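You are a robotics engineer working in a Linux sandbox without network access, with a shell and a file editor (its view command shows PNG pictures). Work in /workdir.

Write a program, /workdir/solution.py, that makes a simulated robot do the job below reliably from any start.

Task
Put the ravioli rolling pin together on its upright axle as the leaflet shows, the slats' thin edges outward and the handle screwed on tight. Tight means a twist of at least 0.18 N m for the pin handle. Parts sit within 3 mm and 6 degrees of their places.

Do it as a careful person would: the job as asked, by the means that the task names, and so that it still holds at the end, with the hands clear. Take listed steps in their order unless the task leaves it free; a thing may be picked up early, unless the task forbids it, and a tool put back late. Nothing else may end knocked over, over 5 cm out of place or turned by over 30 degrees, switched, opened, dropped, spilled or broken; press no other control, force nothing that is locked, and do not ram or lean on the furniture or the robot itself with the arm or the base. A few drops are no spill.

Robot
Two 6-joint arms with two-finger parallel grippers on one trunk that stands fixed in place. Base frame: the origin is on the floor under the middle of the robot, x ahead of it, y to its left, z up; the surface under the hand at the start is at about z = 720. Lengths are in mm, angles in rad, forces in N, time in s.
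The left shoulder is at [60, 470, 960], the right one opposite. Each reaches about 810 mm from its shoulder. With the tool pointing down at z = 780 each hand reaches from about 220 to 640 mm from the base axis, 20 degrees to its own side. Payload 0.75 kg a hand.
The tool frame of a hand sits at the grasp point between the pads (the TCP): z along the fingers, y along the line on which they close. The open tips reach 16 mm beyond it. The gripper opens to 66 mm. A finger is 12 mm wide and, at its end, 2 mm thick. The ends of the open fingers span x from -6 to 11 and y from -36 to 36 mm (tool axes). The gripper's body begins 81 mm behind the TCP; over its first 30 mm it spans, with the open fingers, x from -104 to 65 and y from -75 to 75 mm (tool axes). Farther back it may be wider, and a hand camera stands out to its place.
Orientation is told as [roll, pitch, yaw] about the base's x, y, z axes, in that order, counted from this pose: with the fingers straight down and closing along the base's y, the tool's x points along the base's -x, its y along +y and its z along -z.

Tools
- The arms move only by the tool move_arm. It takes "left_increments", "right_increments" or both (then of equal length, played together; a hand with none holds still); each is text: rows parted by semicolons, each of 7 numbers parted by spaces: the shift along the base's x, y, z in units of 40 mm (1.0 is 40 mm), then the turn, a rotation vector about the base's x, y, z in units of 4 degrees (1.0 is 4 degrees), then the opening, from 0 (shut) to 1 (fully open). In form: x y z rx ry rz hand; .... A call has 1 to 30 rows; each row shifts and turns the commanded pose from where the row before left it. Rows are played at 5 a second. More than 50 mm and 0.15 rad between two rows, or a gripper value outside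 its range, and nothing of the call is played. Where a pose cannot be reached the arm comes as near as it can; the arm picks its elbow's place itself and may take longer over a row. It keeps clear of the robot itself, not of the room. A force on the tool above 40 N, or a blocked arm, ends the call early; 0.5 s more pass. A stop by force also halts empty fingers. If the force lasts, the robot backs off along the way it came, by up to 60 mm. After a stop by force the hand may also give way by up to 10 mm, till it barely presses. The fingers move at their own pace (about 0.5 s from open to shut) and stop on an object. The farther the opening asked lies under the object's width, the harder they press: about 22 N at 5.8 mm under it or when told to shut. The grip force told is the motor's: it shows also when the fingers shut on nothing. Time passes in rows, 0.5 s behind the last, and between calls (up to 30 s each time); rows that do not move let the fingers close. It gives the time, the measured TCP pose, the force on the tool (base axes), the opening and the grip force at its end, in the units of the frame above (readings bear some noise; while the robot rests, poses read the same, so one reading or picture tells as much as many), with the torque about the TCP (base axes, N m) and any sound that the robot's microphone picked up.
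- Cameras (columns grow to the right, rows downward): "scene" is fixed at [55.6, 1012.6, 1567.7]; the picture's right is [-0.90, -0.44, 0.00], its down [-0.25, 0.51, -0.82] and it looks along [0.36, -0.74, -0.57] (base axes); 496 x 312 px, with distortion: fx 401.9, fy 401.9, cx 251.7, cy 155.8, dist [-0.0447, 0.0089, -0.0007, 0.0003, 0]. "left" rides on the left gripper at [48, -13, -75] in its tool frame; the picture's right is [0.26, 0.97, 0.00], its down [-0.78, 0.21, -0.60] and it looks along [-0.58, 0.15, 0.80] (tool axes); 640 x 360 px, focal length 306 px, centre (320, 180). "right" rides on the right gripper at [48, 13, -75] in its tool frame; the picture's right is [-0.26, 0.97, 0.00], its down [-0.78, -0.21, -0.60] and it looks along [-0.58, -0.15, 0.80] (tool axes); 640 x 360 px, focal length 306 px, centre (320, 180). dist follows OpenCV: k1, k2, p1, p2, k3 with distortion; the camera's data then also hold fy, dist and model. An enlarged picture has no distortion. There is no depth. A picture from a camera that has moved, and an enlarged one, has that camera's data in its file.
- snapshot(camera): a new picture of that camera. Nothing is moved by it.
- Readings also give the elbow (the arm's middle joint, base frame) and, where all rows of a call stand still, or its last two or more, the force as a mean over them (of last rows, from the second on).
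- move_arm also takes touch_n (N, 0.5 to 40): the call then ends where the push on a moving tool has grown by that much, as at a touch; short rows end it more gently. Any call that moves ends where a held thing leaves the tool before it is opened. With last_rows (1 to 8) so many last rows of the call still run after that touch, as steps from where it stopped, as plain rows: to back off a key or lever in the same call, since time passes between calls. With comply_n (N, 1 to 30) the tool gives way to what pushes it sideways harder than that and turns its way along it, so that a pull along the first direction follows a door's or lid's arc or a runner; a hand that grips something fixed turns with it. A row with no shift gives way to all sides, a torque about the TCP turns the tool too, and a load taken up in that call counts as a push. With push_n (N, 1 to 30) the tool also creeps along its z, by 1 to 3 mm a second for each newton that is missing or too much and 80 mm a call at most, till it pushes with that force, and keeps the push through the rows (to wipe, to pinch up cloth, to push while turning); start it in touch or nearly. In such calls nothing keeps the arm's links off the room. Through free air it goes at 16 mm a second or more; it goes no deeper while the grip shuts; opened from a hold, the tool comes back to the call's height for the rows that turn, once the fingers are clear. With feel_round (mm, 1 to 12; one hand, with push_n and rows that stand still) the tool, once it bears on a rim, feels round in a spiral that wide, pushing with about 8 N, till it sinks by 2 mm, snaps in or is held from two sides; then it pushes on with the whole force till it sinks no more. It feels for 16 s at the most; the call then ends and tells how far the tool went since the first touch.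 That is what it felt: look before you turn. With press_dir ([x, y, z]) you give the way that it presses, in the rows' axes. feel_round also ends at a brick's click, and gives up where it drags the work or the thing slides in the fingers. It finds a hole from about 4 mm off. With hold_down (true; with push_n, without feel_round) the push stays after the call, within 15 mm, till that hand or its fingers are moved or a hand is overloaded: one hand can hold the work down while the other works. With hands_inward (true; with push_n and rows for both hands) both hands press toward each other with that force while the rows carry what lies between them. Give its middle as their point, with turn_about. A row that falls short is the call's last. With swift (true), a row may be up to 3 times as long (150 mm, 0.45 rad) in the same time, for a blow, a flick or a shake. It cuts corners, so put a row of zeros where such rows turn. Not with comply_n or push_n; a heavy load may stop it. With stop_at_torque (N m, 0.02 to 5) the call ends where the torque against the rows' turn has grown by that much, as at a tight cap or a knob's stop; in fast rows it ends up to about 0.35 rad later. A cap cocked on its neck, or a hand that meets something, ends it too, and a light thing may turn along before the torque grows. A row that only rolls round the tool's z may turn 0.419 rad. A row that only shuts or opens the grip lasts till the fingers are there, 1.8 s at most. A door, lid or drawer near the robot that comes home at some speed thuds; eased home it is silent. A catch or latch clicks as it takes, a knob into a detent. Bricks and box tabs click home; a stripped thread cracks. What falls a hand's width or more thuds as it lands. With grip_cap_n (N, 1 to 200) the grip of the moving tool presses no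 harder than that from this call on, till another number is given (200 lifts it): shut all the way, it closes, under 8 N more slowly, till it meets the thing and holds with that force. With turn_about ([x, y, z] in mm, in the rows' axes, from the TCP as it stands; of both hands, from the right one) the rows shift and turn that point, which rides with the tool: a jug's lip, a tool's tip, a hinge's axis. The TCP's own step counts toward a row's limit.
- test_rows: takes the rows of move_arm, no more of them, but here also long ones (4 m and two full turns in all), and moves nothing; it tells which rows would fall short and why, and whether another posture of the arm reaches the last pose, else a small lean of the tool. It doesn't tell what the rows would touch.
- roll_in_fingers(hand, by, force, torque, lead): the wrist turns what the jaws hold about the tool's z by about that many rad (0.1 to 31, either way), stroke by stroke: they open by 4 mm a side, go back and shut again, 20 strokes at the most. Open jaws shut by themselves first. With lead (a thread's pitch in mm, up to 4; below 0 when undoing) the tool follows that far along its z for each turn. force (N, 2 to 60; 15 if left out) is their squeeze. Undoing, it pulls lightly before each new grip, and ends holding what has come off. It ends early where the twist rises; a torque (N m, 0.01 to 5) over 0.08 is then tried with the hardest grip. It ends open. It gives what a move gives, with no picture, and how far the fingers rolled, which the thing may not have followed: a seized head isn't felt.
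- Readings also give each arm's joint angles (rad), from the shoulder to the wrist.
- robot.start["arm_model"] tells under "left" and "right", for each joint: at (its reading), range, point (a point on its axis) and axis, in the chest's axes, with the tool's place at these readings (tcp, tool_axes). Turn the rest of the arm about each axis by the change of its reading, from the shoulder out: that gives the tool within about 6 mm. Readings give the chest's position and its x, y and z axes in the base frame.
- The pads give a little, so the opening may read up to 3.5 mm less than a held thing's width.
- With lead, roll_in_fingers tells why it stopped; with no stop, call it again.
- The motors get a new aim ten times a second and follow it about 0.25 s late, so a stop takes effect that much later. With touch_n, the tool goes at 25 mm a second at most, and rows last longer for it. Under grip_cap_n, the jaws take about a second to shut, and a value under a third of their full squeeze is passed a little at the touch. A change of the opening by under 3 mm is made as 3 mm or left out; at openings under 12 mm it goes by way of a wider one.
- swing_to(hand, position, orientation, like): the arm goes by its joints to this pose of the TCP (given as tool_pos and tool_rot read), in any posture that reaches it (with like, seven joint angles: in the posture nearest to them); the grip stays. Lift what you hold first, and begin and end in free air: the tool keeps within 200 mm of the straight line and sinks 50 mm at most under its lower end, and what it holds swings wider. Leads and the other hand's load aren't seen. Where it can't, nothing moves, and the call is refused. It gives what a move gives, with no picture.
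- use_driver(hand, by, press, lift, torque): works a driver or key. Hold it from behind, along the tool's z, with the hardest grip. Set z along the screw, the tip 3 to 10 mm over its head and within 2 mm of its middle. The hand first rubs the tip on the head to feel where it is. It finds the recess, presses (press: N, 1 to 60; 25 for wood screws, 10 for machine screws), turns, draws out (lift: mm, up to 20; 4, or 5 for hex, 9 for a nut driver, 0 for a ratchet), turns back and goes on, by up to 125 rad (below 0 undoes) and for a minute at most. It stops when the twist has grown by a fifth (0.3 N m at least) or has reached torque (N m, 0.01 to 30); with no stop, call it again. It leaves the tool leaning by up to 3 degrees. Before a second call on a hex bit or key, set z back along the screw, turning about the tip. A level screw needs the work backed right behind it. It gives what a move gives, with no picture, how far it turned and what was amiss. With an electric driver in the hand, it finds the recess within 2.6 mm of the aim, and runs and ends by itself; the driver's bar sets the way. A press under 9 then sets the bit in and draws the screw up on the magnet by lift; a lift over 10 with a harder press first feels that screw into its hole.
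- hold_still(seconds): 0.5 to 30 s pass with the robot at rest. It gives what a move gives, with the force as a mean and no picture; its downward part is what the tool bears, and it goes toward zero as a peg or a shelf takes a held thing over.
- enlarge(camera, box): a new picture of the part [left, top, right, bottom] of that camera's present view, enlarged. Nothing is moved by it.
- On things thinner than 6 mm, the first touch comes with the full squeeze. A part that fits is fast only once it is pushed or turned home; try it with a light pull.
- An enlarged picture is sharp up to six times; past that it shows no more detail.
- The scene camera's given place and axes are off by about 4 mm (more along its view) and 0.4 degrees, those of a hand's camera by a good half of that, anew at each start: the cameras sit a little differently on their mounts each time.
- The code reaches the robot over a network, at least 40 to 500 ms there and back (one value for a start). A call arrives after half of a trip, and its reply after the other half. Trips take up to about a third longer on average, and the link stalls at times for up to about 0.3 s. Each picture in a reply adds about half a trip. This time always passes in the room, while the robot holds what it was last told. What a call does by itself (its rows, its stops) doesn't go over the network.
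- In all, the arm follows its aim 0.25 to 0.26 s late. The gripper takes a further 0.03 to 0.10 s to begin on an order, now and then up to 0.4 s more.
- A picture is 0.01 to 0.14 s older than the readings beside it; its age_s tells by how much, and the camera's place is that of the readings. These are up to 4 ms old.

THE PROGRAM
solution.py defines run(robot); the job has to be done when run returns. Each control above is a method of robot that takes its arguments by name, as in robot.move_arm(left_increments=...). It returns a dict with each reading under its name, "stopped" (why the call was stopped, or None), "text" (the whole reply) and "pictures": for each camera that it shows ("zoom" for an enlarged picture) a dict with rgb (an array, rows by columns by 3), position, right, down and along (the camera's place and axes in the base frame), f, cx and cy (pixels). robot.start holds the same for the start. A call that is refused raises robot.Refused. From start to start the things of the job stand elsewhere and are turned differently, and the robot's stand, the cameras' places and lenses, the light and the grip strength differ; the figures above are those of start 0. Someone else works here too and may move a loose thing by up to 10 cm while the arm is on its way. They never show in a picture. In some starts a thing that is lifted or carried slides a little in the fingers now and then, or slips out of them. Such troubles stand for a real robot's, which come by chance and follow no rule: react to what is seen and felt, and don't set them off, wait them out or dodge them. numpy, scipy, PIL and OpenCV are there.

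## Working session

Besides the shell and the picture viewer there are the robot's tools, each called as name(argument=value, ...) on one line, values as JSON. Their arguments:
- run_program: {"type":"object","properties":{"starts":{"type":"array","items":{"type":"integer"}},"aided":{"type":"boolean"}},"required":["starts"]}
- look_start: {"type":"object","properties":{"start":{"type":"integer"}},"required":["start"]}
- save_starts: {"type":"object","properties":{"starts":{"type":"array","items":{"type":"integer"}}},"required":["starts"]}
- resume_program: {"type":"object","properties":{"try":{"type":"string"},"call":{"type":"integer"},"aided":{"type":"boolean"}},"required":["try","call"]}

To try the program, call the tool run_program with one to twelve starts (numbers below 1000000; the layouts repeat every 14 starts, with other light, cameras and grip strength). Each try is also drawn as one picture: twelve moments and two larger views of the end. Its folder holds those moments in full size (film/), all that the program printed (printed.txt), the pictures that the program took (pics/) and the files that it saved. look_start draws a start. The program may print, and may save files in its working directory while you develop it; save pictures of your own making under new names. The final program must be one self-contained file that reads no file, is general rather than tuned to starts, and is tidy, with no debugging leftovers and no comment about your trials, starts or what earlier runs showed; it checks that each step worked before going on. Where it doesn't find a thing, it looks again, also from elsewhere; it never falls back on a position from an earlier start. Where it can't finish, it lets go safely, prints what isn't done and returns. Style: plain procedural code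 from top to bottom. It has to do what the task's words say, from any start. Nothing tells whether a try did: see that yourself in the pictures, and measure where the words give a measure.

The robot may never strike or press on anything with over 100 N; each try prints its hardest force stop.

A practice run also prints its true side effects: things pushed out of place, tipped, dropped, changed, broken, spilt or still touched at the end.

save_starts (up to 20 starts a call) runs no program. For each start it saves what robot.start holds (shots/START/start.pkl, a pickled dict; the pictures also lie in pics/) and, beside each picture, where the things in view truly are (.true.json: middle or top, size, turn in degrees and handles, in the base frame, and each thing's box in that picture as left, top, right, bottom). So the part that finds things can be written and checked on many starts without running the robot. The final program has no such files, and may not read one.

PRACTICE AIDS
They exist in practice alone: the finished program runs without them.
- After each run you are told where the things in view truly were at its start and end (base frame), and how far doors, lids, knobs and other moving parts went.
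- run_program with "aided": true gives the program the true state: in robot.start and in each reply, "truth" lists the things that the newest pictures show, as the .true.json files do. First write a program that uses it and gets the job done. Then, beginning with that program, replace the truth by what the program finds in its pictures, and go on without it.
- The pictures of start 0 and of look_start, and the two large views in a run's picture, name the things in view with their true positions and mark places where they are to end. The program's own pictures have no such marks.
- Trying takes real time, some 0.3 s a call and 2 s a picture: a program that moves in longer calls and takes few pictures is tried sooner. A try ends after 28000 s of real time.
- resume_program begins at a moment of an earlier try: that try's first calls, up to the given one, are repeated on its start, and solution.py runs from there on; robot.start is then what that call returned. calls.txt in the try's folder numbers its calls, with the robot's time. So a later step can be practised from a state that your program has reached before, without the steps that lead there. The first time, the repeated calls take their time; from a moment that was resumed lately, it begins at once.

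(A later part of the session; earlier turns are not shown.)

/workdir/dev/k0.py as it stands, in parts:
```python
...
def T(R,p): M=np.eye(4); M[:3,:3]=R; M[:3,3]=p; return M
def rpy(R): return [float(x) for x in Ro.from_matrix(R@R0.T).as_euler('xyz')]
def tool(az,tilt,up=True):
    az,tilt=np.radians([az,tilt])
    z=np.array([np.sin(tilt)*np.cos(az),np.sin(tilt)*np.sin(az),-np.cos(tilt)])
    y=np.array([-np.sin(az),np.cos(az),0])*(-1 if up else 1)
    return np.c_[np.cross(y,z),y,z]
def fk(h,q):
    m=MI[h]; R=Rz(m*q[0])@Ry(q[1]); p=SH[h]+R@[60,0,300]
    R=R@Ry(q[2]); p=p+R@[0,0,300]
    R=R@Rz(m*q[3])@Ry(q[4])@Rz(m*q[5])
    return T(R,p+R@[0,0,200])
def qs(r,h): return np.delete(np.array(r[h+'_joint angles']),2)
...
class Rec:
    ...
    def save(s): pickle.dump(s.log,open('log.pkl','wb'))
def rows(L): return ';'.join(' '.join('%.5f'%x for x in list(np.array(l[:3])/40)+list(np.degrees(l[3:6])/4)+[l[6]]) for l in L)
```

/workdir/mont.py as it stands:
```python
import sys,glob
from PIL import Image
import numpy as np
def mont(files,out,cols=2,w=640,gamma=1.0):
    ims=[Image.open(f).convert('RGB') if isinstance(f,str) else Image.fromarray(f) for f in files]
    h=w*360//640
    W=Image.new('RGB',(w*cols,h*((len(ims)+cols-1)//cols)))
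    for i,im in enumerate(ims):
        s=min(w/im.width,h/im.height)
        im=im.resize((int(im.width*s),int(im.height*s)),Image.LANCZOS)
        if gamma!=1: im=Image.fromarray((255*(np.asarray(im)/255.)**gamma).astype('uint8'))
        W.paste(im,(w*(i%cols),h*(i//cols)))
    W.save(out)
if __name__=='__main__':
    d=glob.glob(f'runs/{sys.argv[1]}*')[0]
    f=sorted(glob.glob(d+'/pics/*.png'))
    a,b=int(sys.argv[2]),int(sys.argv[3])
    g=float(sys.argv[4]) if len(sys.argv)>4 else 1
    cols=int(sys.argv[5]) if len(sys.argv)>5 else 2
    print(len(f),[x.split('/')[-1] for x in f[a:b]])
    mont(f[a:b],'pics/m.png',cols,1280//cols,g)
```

```bash
cd /workdir; d=$(ls -d runs/* | tail -1); ls $d; cut -c1-220 $d/printed.txt | head -64
```

```text
calls.txt
film
film.png
log.pkl
pics
printed.txt
solution.py
swing right [300, -300, 1080] [300.9, -298.0, 1074.2] [0.62, -0.195, 0.0, 1.74, 0.002, 1.618, 0.616] None [ 0.1  0.5 -0.5]
swing left [380, 100, 1000] [381.4, 102.6, 994.8] [0.881, 0.047, 0.0, 1.93, -0.187, 0.401, 0.248] None [ 0.6 -0.1  0.3]
[0, 0, 0, 0, 0, 0] 1 5.6 [380.9, 102.2, 994.5] [-0.002, -0.772, -0.78] [-0.4, -1.2, 2.7] [0.881, 0.047, 0.0, 1.93, -0.18, 0.401, 0.239] []
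t: 5.6
left_tool_pos: [380.9, 102.2, 994.5]
left_tool_rot: [-0.002, -0.772, -0.78]
left_force: [-0.4, -1.2, 2.7]
left_mean force: [0.33, -0.55, 2.85]
left_ft_torque: [0.09, 0.06, 0.06]
left_finger_gap: 65.9
left_grasp_force: 0.1
left_joint angles: [0.881, 0.047, 0.0, 1.93, -0.18, 0.401, 0.239]
left_elbow: [107.1, 413.0, 1256.8]
right_tool_pos: [300.2, -298.5, 1073.6]
right_tool_rot: [-0.011, 0.017, 0.002]
right_force: [4.6, 4.2, 2.6]
right_mean force: [4.27, 4.15, 2.68]
right_ft_torque: [-0.05, 0.08, -0.13]
right_finger_gap: 65.9
right_grasp_force: 0.1
right_joint angles: [0.618, -0.199, 0.0, 1.744, 0.002, 1.616, 0.616]
right_elbow: [59.1, -470.0, 1266.0]
left joints allow a turn about the tool's z of: [3.316, -2.793]
chest position: [0.0, -0.1, 960.0]
chest axes: [[1.0, 0.0, 0.0], [0.0, 1.0, 0.0], [0.0, 0.0, 1.0]]
[0, 0, 2, 0, 0, 0] 1 6.8 [380.5, 102.7, 994.0] [-0.002, -0.768, -0.78] [0.5, -0.1, 0.8] [0.881, 0.049, 0.0, 1.93, -0.178, 0.403, 0.236] []
[0, 0, 2, 0, 0, 0] 1 8.0 [380.0, 103.2, 993.2] [0.0, -0.763, -0.78] [0.4, -1.3, -0.2] [0.881, 0.049, 0.0, 1.93, -0.176, 0.408, 0.236] []
[0, 0, 2, 0, 0, 0] 1 9.2 [379.3, 104.1, 992.4] [0.0, -0.757, -0.78] [-0.3, 0.3, -2.9] [0.881, 0.049, 0.0, 1.93, -0.175, 0.414, 0.234] []
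[0, 0, 2, 0, 0, 0] 1 10.3 [378.4, 104.3, 991.7] [0.0, -0.75, -0.782] [-2.0, 1.3, -3.6] [0.881, 0.047, 0.0, 1.93, -0.168, 0.421, 0.225] []
[0, 0, 2, 0, 0, 0] 1 11.5 [378.3, 104.6, 991.8] [0.002, -0.747, -0.782] [-1.5, 1.6, -3.5] [0.883, 0.047, 0.0, 1.929, -0.168, 0.426, 0.225] []
[0, 0, 2, 0, 0, 0] 1 12.7 [378.0, 105.0, 992.0] [0.002, -0.742, -0.782] [0.4, 0.3, -4.8] [0.883, 0.047, 0.0, 1.925, -0.166, 0.435, 0.223] []
[0, 0, -2, 0, 0, 0] 1 13.9 [378.4, 104.2, 993.1] [0.002, -0.747, -0.784] [-1.8, 1.9, -2.3] [0.883, 0.047, 0.0, 1.925, -0.164, 0.433, 0.222] []
[0, 0, -2, 0, 0, 0] 1 15.1 [379.1, 103.2, 994.3] [0.0, -0.754, -0.783] [0.6, 0.7, -1.3] [0.883, 0.047, 0.0, 1.923, -0.164, 0.426, 0.222] []
[0, 0, -2, 0, 0, 0] 1 16.3 [379.3, 102.3, 995.2] [0.0, -0.761, -0.785] [3.2, -2.4, 1.5] [0.883, 0.047, 0.0, 1.923, -0.164, 0.419, 0.22] []
[0, 0, -2, 0, 0, 0] 1 17.5 [380.0, 102.0, 995.7] [0.002, -0.766, -0.789] [0.6, -0.7, 1.8] [0.883, 0.047, 0.0, 1.925, -0.168, 0.414, 0.22] []
[0, 0, -2, 0, 0, 0] 1 18.6 [380.5, 101.8, 995.8] [0.001, -0.77, -0.785] [2.2, -0.6, 4.2] [0.883, 0.047, 0.0, 1.927, -0.173, 0.407, 0.229] []
[0, 0, -2, 0, 0, 0] 1 19.8 [380.2, 101.8, 995.3] [0.002, -0.773, -0.787] [1.3, -0.7, 2.9] [0.883, 0.047, 0.0, 1.93, -0.176, 0.4, 0.23] []
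[1.4, 1.4, 0, 0, 0, 0] 1 21.0 [379.8, 101.4, 994.8] [-0.002, -0.773, -0.785] [-0.1, -2.3, 2.2] [0.883, 0.047, 0.0, 1.93, -0.169, 0.398, 0.225] []
[1.4, 1.4, 0, 0, 0, 0] 1 22.2 [379.8, 101.6, 993.9] [-0.002, -0.771, -0.788] [-0.3, -3.2, 3.5] [0.881, 0.049, 0.0, 1.934, -0.161, 0.396, 0.215] []
[1.4, 1.4, 0, 0, 0, 0] 1 23.4 [381.2, 102.9, 993.4] [-0.002, -0.771, -0.788] [-0.2, -2.6, 3.1] [0.876, 0.049, 0.0, 1.934, -0.152, 0.394, 0.201] []
[1.4, 1.4, 0, 0, 0, 0] 1 24.6 [382.8, 105.1, 992.3] [-0.001, -0.77, -0.791] [1.8, -4.2, 2.4] [0.867, 0.049, 0.0, 1.937, -0.138, 0.393, 0.182] []
[1.4, 1.4, 0, 0, 0, 0] 1 25.8 [384.1, 106.4, 991.8] [-0.002, -0.768, -0.789] [0.8, -1.8, 2.0] [0.862, 0.049, 0.0, 1.937, -0.126, 0.393, 0.169] []
[1.4, 1.4, 0, 0, 0, 0] 1 27.1 [385.3, 107.9, 991.7] [-0.002, -0.766, -0.791] [1.0, -2.9, 1.4] [0.857, 0.049, 0.0, 1.939, -0.117, 0.393, 0.155] []
[-1.4, -1.4, 0, 0, 0, 0] 1 28.2 [385.7, 108.3, 991.6] [0.0, -0.768, -0.789] [0.9, 0.0, 1.0] [0.857, 0.049, 0.0, 1.939, -0.124, 0.391, 0.164] []
[-1.4, -1.4, 0, 0, 0, 0] 1 29.4 [386.3, 108.9, 991.5] [0.0, -0.768, -0.785] [1.5, -1.2, 2.0] [0.857, 0.049, 0.0, 1.939, -0.133, 0.391, 0.173] []
[-1.4, -1.4, 0, 0, 0, 0] 1 30.6 [385.4, 107.7, 991.5] [0.002, -0.768, -0.784] [1.3, 0.2, 1.8] [0.862, 0.049, 0.0, 1.939, -0.145, 0.391, 0.188] []
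[-1.4, -1.4, 0, 0, 0, 0] 1 31.9 [383.8, 106.5, 991.5] [0.002, -0.768, -0.784] [-0.1, 3.6, 1.3] [0.867, 0.049, 0.0, 1.939, -0.155, 0.391, 0.202] []
[-1.4, -1.4, 0, 0, 0, 0] 1 33.1 [382.1, 105.0, 991.4] [0.002, -0.77, -0.785] [-1.0, 3.8, 0.9] [0.873, 0.049, 0.0, 1.939, -0.164, 0.391, 0.216] []
[-1.4, -1.4, 0, 0, 0, 0] 1 34.3 [380.7, 104.0, 990.9] [0.002, -0.767, -0.784] [-1.1, 3.1, -0.8] [0.878, 0.049, 0.0, 1.939, -0.175, 0.396, 0.229] []
[0, 0, 10, 0, 0, 0] 3 35.9 [379.5, 104.6, 1008.9] [0.002, -0.742, -0.78] [0.3, -0.5, -5.7] [0.881, 0.031, 0.0, 1.887, -0.152, 0.49, 0.209] []
[0, 0, -10, 0, 0, 0] 3 37.5 [380.4, 102.3, 995.7] [0.002, -0.773, -0.784] [1.1, -0.5, 3.7] [0.883, 0.045, 0.0, 1.93, -0.178, 0.401, 0.234] []
t: 41.6
left_tool_pos: [379.8, 102.4, 994.4]
left_tool_rot: [0.002, -0.772, -0.785]
left_force: [1.9, -0.2, 3.0]
left_mean force: [1.66, -0.35, 3.09]
left_ft_torque: [0.05, 0.04, -0.01]
left_finger_gap: 65.9
left_grasp_force: 0.1
left_joint angles: [0.883, 0.045, 0.0, 1.934, -0.18, 0.4, 0.234]
left_elbow: [107.0, 413.2, 1257.0]
right_tool_pos: [299.7, -299.7, 1073.7]
right_tool_rot: [-0.011, 0.016, 0.002]
right_force: [1.0, 1.0, 0.1]
```

```bash
cd /workdir
cat > dev/e2.py <<'E'
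def run(robot):
    robot=Rec(robot)
    def sw(h,p,R):
        try:
            r=robot.swing_to(hand=h,position=list(map(float,p)),orientation=rpy(R)); print('swing',h,p,r[h+'_tool_pos'],r[h+'_joint angles'],r['stopped'])
            return r
        except robot.Refused as e: print('refused',h,p,e)
    def zoom(h,P,mm):
        c=robot.snapshot(camera=h)['pictures'][h]
        for p,m in zip(P,mm):
            d=np.array(p)-c['position']; z=d@c['along']; u=320+c['f']*(d@c['right'])/z; v=180+c['f']*(d@c['down'])/z
            w=max(54,c['f']*m/z); u=np.clip(u,w,640-w); v=np.clip(v,w*9/16,360-w*9/16)
            robot.enlarge(camera=h,box=[int(u-w),int(v-w*9/16),int(u+w),int(v+w*9/16)])
    sw('right',[300,-300,1080],tool(0,0,False))
    q0=np.array([0.8,0.1,1.7,0.3,0.6,0.2]); M=fk('left',q0); sw('left',M[:3,3],M[:3,:3])
    out=[]
    for d in list(np.arange(1,11)*.006)+list(.06-np.arange(1,21)*.006)+list(-.06+np.arange(1,15)*.006):
        q=q0+d; N=fk('left',q)
        r=robot.move_arm(left_increments=rows([list(N[:3,3]-M[:3,3])+list(Ro.from_matrix(N[:3,:3]@M[:3,:3].T).as_rotvec())+[1]]+[[0,0,0,0,0,0,1]]*2)); M=N
        out.append((q,qs(r,'left'),r['left_mean force'],r['left_ft_torque']))
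    pickle.dump(out,open('hyst.pkl','wb'))
    sw('left',[430,120,1080],tool(-43,60,True))
    sw('left',[525,30,1020],tool(-43,60,True)); zoom('left',[[535,20,975],[535,20,800]],[30,60])
    sw('left',[500,50,1010],tool(-43,85,True)); zoom('left',[[535,20,975]],[30])
    sw('left',[440,240,1050],tool(-40,60,True))
    sw('left',[490,195,920],tool(-40,50,True)); zoom('left',[[477,152,870],[533,208,870],[477,208,870],[477,152,775],[533,208,775]],[20,20,20,20,20])
    sw('left',[500,330,930],tool(0,30,True))
    sw('left',[562,340,800],tool(0,30,True)); zoom('left',[[562,340,750]],[35])
    sw('left',[450,330,960],tool(-20,30,True))
    sw('left',[300,160,900],tool(-20,30,False))
    sw('left',[290,150,790],tool(-10,25,False)); zoom('left',[[351,142,735]],[50])
    sw('left',[300,200,1000],tool(-20,0,False))
    sw('right',[343,-105,900],tool(45,30,True))
    sw('right',[343,-105,770],tool(45,30,True)); zoom('right',[[343,-105,728]],[55])
    robot.save()
E
cat dev/k0.py dev/e2.py > solution.py
```

```text
(no output)
```

run_program(starts=[0])

```text
start 0: the program ran to its end; ended at 120 s after 76 calls; force stops 0; side effects: none; picture: runs/007_start0/film.png
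truly, at the start (base frame, mm): notched disc middle [579.0, -175.0, 724.0], turned 169.0 degrees; spacer sleeve middle [251.0, 324.0, 740.0], turned 158.0 degrees; notched disc middle [343.0, -105.0, 724.0], turned 101.0 degrees; spacer sleeve middle [562.0, 340.0, 740.0], turned -32.0 degrees; notched disc middle [329.0, -289.0, 724.0], turned -2.0 degrees; spacer sleeve middle [676.0, 270.0, 740.0], turned 97.0 degrees; notched disc middle [476.0, -106.0, 724.0], turned -47.0 degrees; long slat middle [477.0, 208.0, 804.0], turned -180.0 degrees; long slat middle [533.0, 208.0, 804.0], turned -180.0 degrees; long slat middle [477.0, 152.0, 804.0], turned -180.0 degrees; long slat middle [533.0, 152.0, 804.0], turned -180.0 degrees; end collar middle [670.0, 119.0, 724.0], turned 34.0 degrees; pin handle middle [351.0, 142.0, 734.0], turned 177.0 degrees; pin axle middle [535.0, 20.0, 859.0], turned -90.0 degrees; slat holder middle [505.0, 180.0, 747.0], turned -90.0 degrees
truly, at the end (base frame, mm): notched disc middle [579.0, -175.0, 724.0], turned 169.0 degrees; spacer sleeve middle [251.0, 324.0, 740.0], turned 158.0 degrees; notched disc middle [343.0, -105.0, 724.0], turned 101.0 degrees; spacer sleeve middle [562.0, 340.0, 740.0], turned -32.0 degrees; spacer sleeve middle [676.0, 270.0, 740.0], turned 97.0 degrees; notched disc middle [476.0, -106.0, 724.0], turned -47.0 degrees; long slat middle [371.0, 180.0, 804.0], turned -117.0 degrees; long slat middle [396.0, 230.0, 804.0], turned -118.0 degrees; long slat middle [420.0, 154.0, 804.0], turned -115.0 degrees; long slat middle [446.0, 204.0, 804.0], turned -115.0 degrees; end collar middle [670.0, 119.0, 724.0], turned 34.0 degrees; pin handle middle [349.0, 126.0, 733.0], turned -95.0 degrees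; pin axle middle [535.0, 20.0, 859.0], turned -90.0 degrees; slat holder middle [408.0, 192.0, 747.0], turned -27.0 degrees
swing right [300, -300, 1080] [300.4, -298.1, 1074.2] [0.62, -0.197, 0.0, 1.74, 0.002, 1.618, 0.618] None
swing left [ 396.98406892   75.12763439 1041.78374924] [398.4, 77.2, 1036.2] [0.792, 0.11, 0.0, 1.698, 0.307, 0.611, 0.192] None
swing left [430, 120, 1080] [428.3, 116.4, 1064.7] [0.771, -0.014, 0.0, 1.892, -0.072, 0.251, -3.058] None
swing left [525, 30, 1020] [518.2, 29.6, 1004.4] [0.771, 0.442, 0.0, 1.454, -0.073, 0.237, -3.063] None
swing left [500, 50, 1010] [501.7, 50.6, 988.2] [0.775, 0.436, 0.0, 1.829, -3.056, 0.565, -0.072] None
swing left [440, 240, 1050] [439.9, 236.7, 1040.7] [0.456, -0.183, 0.0, 2.173, -2.121, -0.253, -1.131] None
swing left [490, 195, 920] [485.3, 200.6, 910.3] [0.506, 0.236, 0.0, 2.044, -1.721, -0.15, -1.543] None
swing left [500, 330, 930] [493.6, 330.0, 912.2] [0.398, 0.18, 0.0, 1.939, -0.353, 0.6, -2.505] None
swing left [562, 340, 800] [553.4, 339.7, 791.0] [0.319, 0.564, 0.0, 1.81, -0.499, 0.33, -2.389] None
refused left [450, 330, 960] it found no way there; nothing moved
swing left [300, 160, 900] [301.3, 162.7, 890.8] [1.073, 0.075, 0.0, 2.176, -0.62, 0.6, 1.192] None
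swing left [290, 150, 790] [288.6, 158.5, 785.1] [1.114, 0.382, 0.0, 2.164, -0.806, 0.489, 1.644] None
swing left [300, 200, 1000] [296.5, 201.5, 986.2] [0.852, 0.051, 0.0, 1.758, -0.005, 1.375, 0.501] None
swing right [343, -105, 900] [344.2, -107.8, 896.7] [0.939, 0.199, 0.0, 1.981, -0.178, 0.463, -2.838] None
swing right [343, -105, 770] [343.7, -107.8, 766.9] [0.944, 0.513, 0.0, 2.051, -0.899, 0.11, -2.107] None
```

```bash
cd /workdir; python3 mont.py 007 3 30 0.8 4; python3 -c "
import pickle,numpy as np
np.set_printoptions(precision=1,suppress=True,linewidth=200)
import sys; sys.path.insert(0,'dev')
from k0 import *
o=pickle.load(open('runs/007_start0/hyst.pkl','rb'))
A=[];B=[]
for q,m,f,t in o:
    J=np.zeros((6,6));M=fk('left',m)
    for i in range(6):
        e=np.zeros(6);e[i]=1e-5;N=fk('left',m+e)
        J[:3,i]=(N[:3,3]-M[:3,3])/1e-5/1000;J[3:,i]=Ro.from_matrix(N[:3,:3]@M[:3,:3].T).as_rotvec()/1e-5
    tau=J.T@np.r_[f,t];A.append(q-m);B.append(tau)
for (q,m,f,t),b in list(zip(o,B))[::2]: print('%5.0f'%((q[0]-.8)*1000),(q-m)*1000,b*10)
A=np.array(A);B=np.array(B)
for i in range(6): print(np.polyfit(A[:,i],B[:,i],1),np.corrcoef(A[:,i],B[:,i])[0,1])
"
```

```text
20 ['061_left.png', '062_zoom.png', '063_zoom.png', '066_left.png', '067_zoom.png', '071_left.png', '072_zoom.png', '073_zoom.png', '074_zoom.png', '075_zoom.png', '076_zoom.png', '080_left.png', '081_zoom.png', '086_left.png', '087_zoom.png', '092_right.png', '093_zoom.png']
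    6 [ 5. -7. -4.  4.  2.  9.] [ -2.7 -15.8 -16.2  -1.   -5.8  -1.5]
   18 [ 5. -8. -5.  4.  2.  3.] [ -2.8 -15.8 -16.   -0.8  -4.9  -1.4]
   30 [ 6. -6. -3. -0. -2.  8.] [ -8.3 -13.5 -12.9  -0.7  -5.6  -0. ]
   42 [ 4. -8. -5.  2. -7. -1.] [ -0.9 -11.5  -6.3   0.1  -1.7  -0.2]
   54 [ 9. -8.  2. -4. -7. 13.] [ -5.3 -13.4 -11.4  -1.6  -4.4  -1.4]
   54 [ -1. -14.  -9.  -2.  -7.  -3.] [4.7 0.  9.6 0.9 6.5 0.7]
   42 [ -6. -26. -17.  -0.  -4.  -8.] [ 4.2 19.1 21.1  0.5  8.3  1.4]
   30 [ -6. -31. -19.  -7.  -4.   1.] [ 3.9 23.  18.6  0.2  5.8  0.8]
   18 [ -6. -27. -19.   0.  -3.  -4.] [ 2.  22.  13.6 -0.   3.5  0.8]
    6 [ -4. -30. -17.  -3.  -5.  -2.] [ 5.5 22.9 19.4  0.2  5.8  0.6]
   -6 [ -7. -30. -20.  -3.  -3.   4.] [ 3.4 23.9 17.8  0.8  6.   1.2]
  -18 [ -9. -30. -18.   8.  -4.  -6.] [ 2.7 25.4 20.8 -0.2  7.   0.6]
  -30 [ -8. -28. -18.   3.  -6.  -5.] [ 1.4 26.2 21.2 -0.4  7.   0.6]
  -42 [ -8. -31. -19.   3.  -7. -11.] [ 5.8 24.6 20.8  1.3  8.   1.1]
  -54 [ -4. -31. -17.   2.  -7.   3.] [ 3.5 24.7 20.7 -1.1  7.9 -0.7]
  -54 [ -3. -24. -12.   9.  -6.  -2.] [ 1.5 11.1 10.1 -1.5  2.6 -1.2]
  -42 [  8. -12.  -2.  -6.  -4.   6.] [ -0.7 -12.5 -16.7   0.8  -7.6   0.1]
  -30 [ 4. -5. -7.  8. -1. -5.] [ -5.7 -16.5 -16.9  -1.5  -6.3  -1.5]
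  -18 [ 7. -9.  0. -2. -1.  6.] [ -1.9 -16.4 -16.6   0.7  -6.8   0.2]
   -6 [ 5. -5. -6.  4. -3.  4.] [ -4.  -16.2 -14.7  -1.   -6.   -1. ]
    6 [ 5. -7.  1.  2. -5.  2.] [ -4.1 -15.8 -16.1   0.   -5.8  -0.2]
   18 [ 5. -9.  1.  4. -2.  3.] [ -2.4 -14.4 -13.6   0.2  -5.4  -0.3]
[-58.4  -0. ] -0.8453549740333026
[-170.6   -2.7] -0.9856389281154534
[-196.9   -1.9] -0.9340440311194985
[-8. -0.] -0.4025337284717727
[-124.7   -0.4] -0.6298629301638081
[-7.8  0. ] -0.4335991610706512
```

View /workdir/pics/m.png

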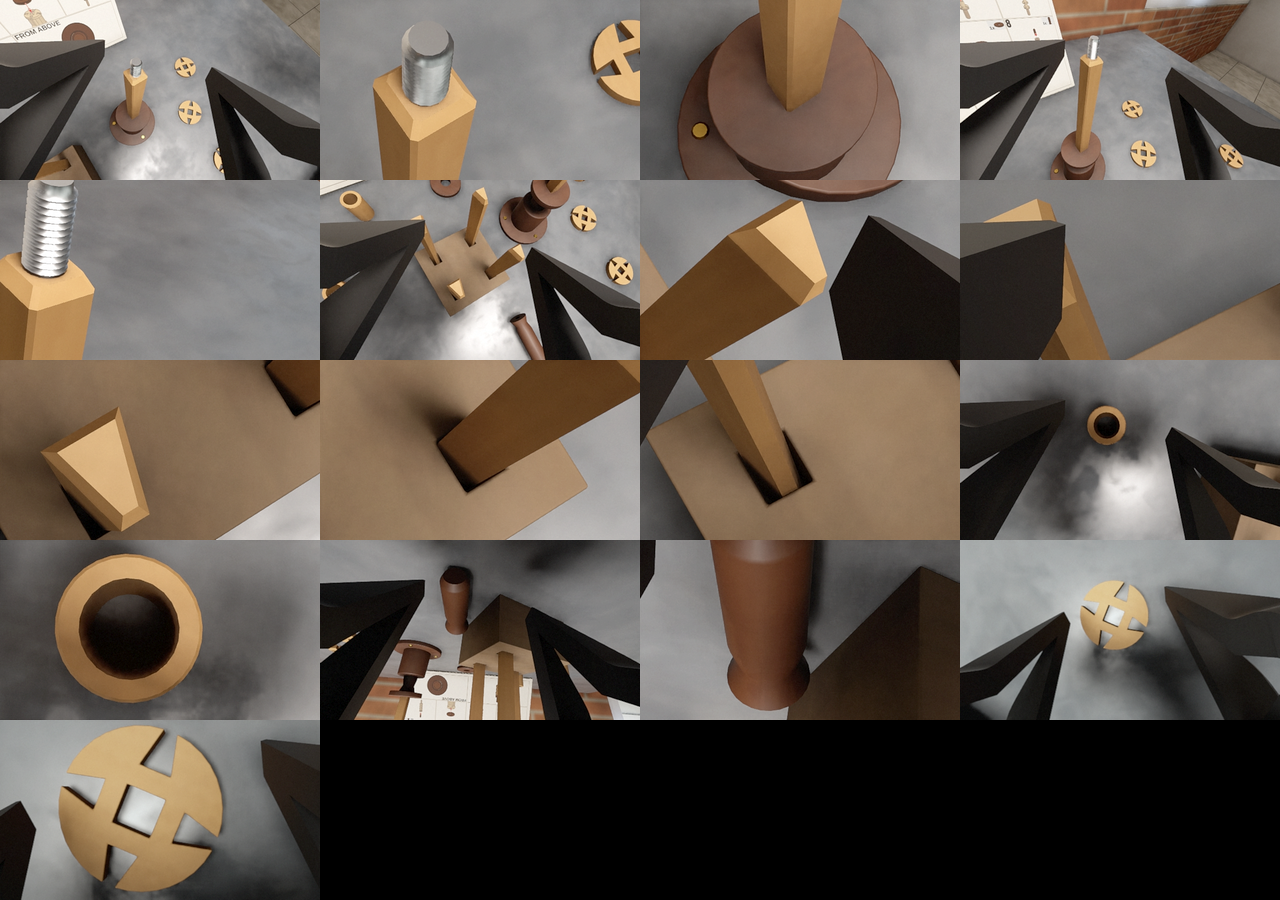

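```bash
cd /workdir
ls runs/007_start0/film; tail -18 runs/007_start0/calls.txt | tr '\n' ';'; python3 -c "
from mont import *
f=sorted(glob.glob('runs/007_start0/film/*'))
mont(f[7:11],'pics/m.png',4,400)
d='runs/007_start0/pics/'
mont([d+x+'_zoom.png' for x in ['093','062','067','072','074','076']],'pics/m2.png')"
```

```text
00_0s.png
01_12s.png
02_19s.png
03_32s.png
04_44s.png
05_51s.png
06_64s.png
07_70s.png
08_87s.png
09_99s.png
10_107s.png
11_120s.png
58 93.6 s enlarge;59 94.3 s enlarge;60 95.0 s enlarge;61 95.7 s enlarge;62 96.5 s enlarge;63 99.4 s swing_to;64 101.1 s swing_to;65 101.6 s snapshot;66 102.3 s enlarge;67 106.8 s swing_to;68 108.4 s swing_to;69 109.0 s snapshot;70 109.6 s enlarge;71 112.0 s swing_to;72 115.8 s swing_to;73 117.8 s swing_to;74 118.3 s snapshot;75 119.0 s enlarge;
```

View /workdir/pics/m.png

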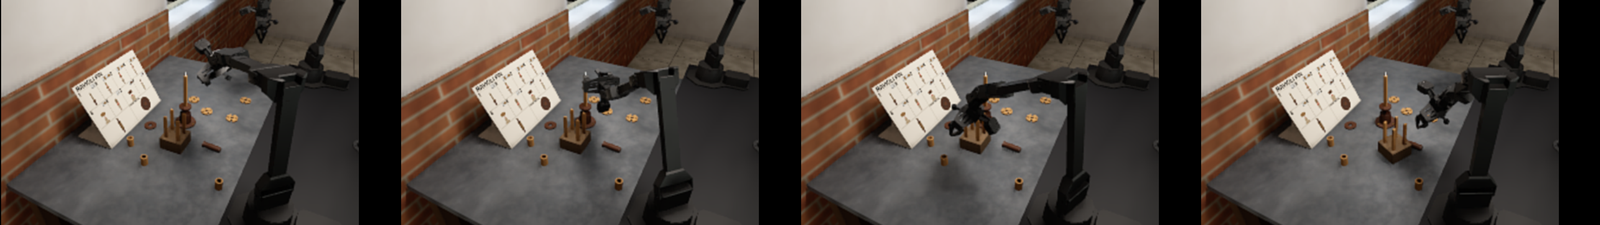

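View /workdir/pics/m2.png

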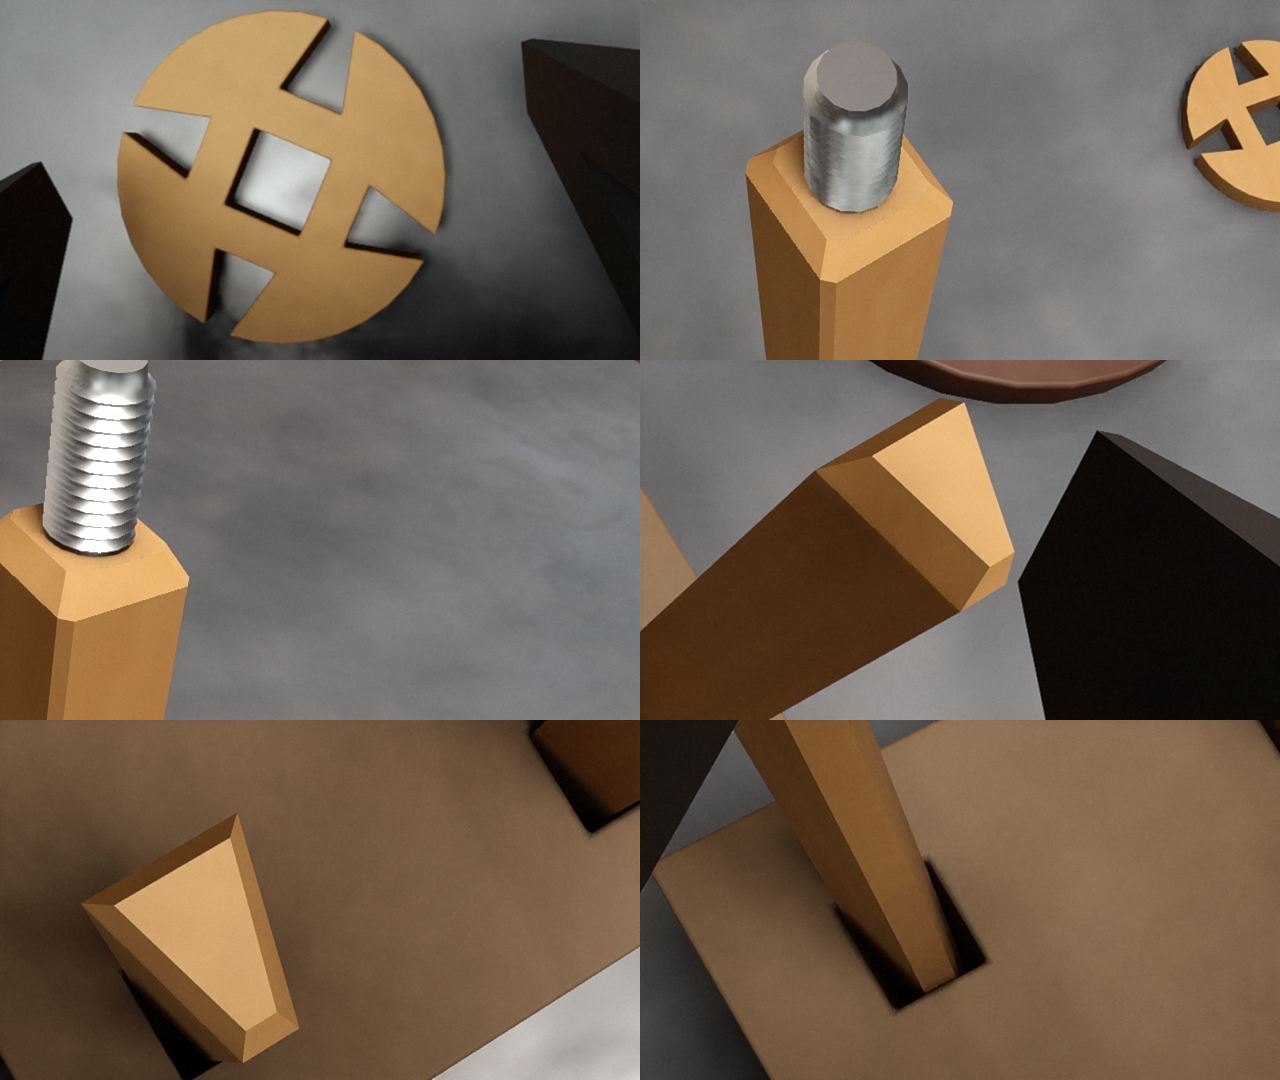

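```bash
cd /workdir; cat > dev/meas.py <<'E'
import json,numpy as np,cv2
from scipy.optimize import least_squares
from scipy.spatial.transform import Rotation as Ro
np.set_printoptions(precision=2,suppress=True,linewidth=200)
def cam(n):
    c=json.load(open(f'runs/007_start0/pics/{n}_zoom.json')); c['R']=np.array([c['right'],c['down'],c['along']]).T; return c
def proj(c,x,P,p0):
    W=Ro.from_rotvec(x[:3]).apply(P)+x[3:6]+p0
    Q=(W-c['position'])@c['R']; return Q[:,:2]/Q[:,2:]*c['f']+[c['cx']-.5,c['cy']-.5]
def rot4(L):
    L=np.array(L,float); return np.vstack([Ro.from_euler('z',90*k,degrees=True).apply(L) for k in range(4)])
# disc
c=cam('093')
uv=np.array([(257,129),(280,88),(342,114),(327,18),(355,31), (225,204),(187,179),(210,117),(122,132),(134,105), (300,235),(275,274),(216,249),(231,335),(205,322), (331,159),(370,185),(344,246),(438,233),(423,261)],float)
def D(s): 
    x=np.sqrt(29**2-s[3]**2); return rot4([(s[0],s[0],0),(s[1],s[2],0),(s[1],-s[2],0),(x,s[3],0),(x,-s[3],0)])
r=least_squares(lambda x:(proj(c,x,D(x[6:]),[343,-105,728])-uv).ravel(),[0,0,.2,0,0,0,7,15,6,2.6]); print('disc',r.x,np.degrees(r.x[:3]),np.abs(r.fun).max())
# slat top, two views
c1,c2=cam('074'),cam('072')
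u1=np.array([(81,184),(238,94),(299,308),(243,343),(114,185),(230,119),(277,292),(246,311)],float)
u2=np.array([(176,110),(299,39),(366,225),(320,251),(232,96),(324,43),(374,190),(350,207)],float)
def S(s): return np.array([(-7,-5.5,-s[0]),(-7,5.5,-s[0]),(7,s[1],-s[0]),(7,-s[1],-s[0]),(s[2],-s[3],0),(s[2],s[3],0),(s[4],s[5],0),(s[4],-s[5],0)])*[-1,1,1]
def f(x):
    return np.r_[(proj(c1,x[:6],S(x[12:])*[1,-1,1],[477,208,880])-u1).ravel(),(proj(c2,x[6:12],S(x[12:])*[1,-1,1],[477,152,880])-u2).ravel()]
r=least_squares(f,[0]*12+[3,2,-6,4,6,1]); print('slat',r.x,np.abs(r.fun).max())
E
python3 dev/meas.py; python3 -c "
import json
for n in ['062','067','072','074']: print(json.load(open(f'runs/007_start0/pics/{n}_zoom.json')))"
```

```text
disc [ 0.02  0.02  0.16 -4.48  6.41 -1.22  7.14 15.21  5.8   2.66] [1.05 1.07 9.1 ] 1.8479650334978714
slat [-0.04  0.04  0.03  1.    8.34  4.06 -0.07  0.04  0.02  3.03  6.53  5.05  5.6   2.04 -5.19  3.98  5.4   1.08] 3.3725692993965595
{'position': [499.1, 63.6, 1084.8], 'right': [-0.5611, -0.7994, 0.2147], 'down': [-0.8098, 0.4766, -0.342], 'along': [0.171, -0.3659, -0.9149], 'f': 1305.2, 'cx': 418.1, 'cy': 316.5, 'age_s': 0.028}
{'position': [458.6, 104.3, 1045.6], 'right': [-0.619, -0.7446, 0.2498], 'down': [-0.6527, 0.3109, -0.6909], 'along': [0.4368, -0.5907, -0.6784], 'f': 1398.4, 'cx': 342.9, 'cy': 472.6, 'age_s': 0.028}
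{'position': [475.1, 225.5, 995.5], 'right': [-0.4887, -0.8494, 0.1992], 'down': [-0.87, 0.457, -0.1854], 'along': [0.0665, -0.2639, -0.9622], 'f': 1805.3, 'cx': -152.1, 'cy': 342.3, 'age_s': 0.018}
{'position': [475.2, 225.3, 995.7], 'right': [-0.489, -0.8493, 0.1991], 'down': [-0.8697, 0.4572, -0.1861], 'along': [0.0671, -0.2641, -0.9621], 'f': 1812.7, 'cx': 480.0, 'cy': -9.6, 'age_s': 0.031}
```

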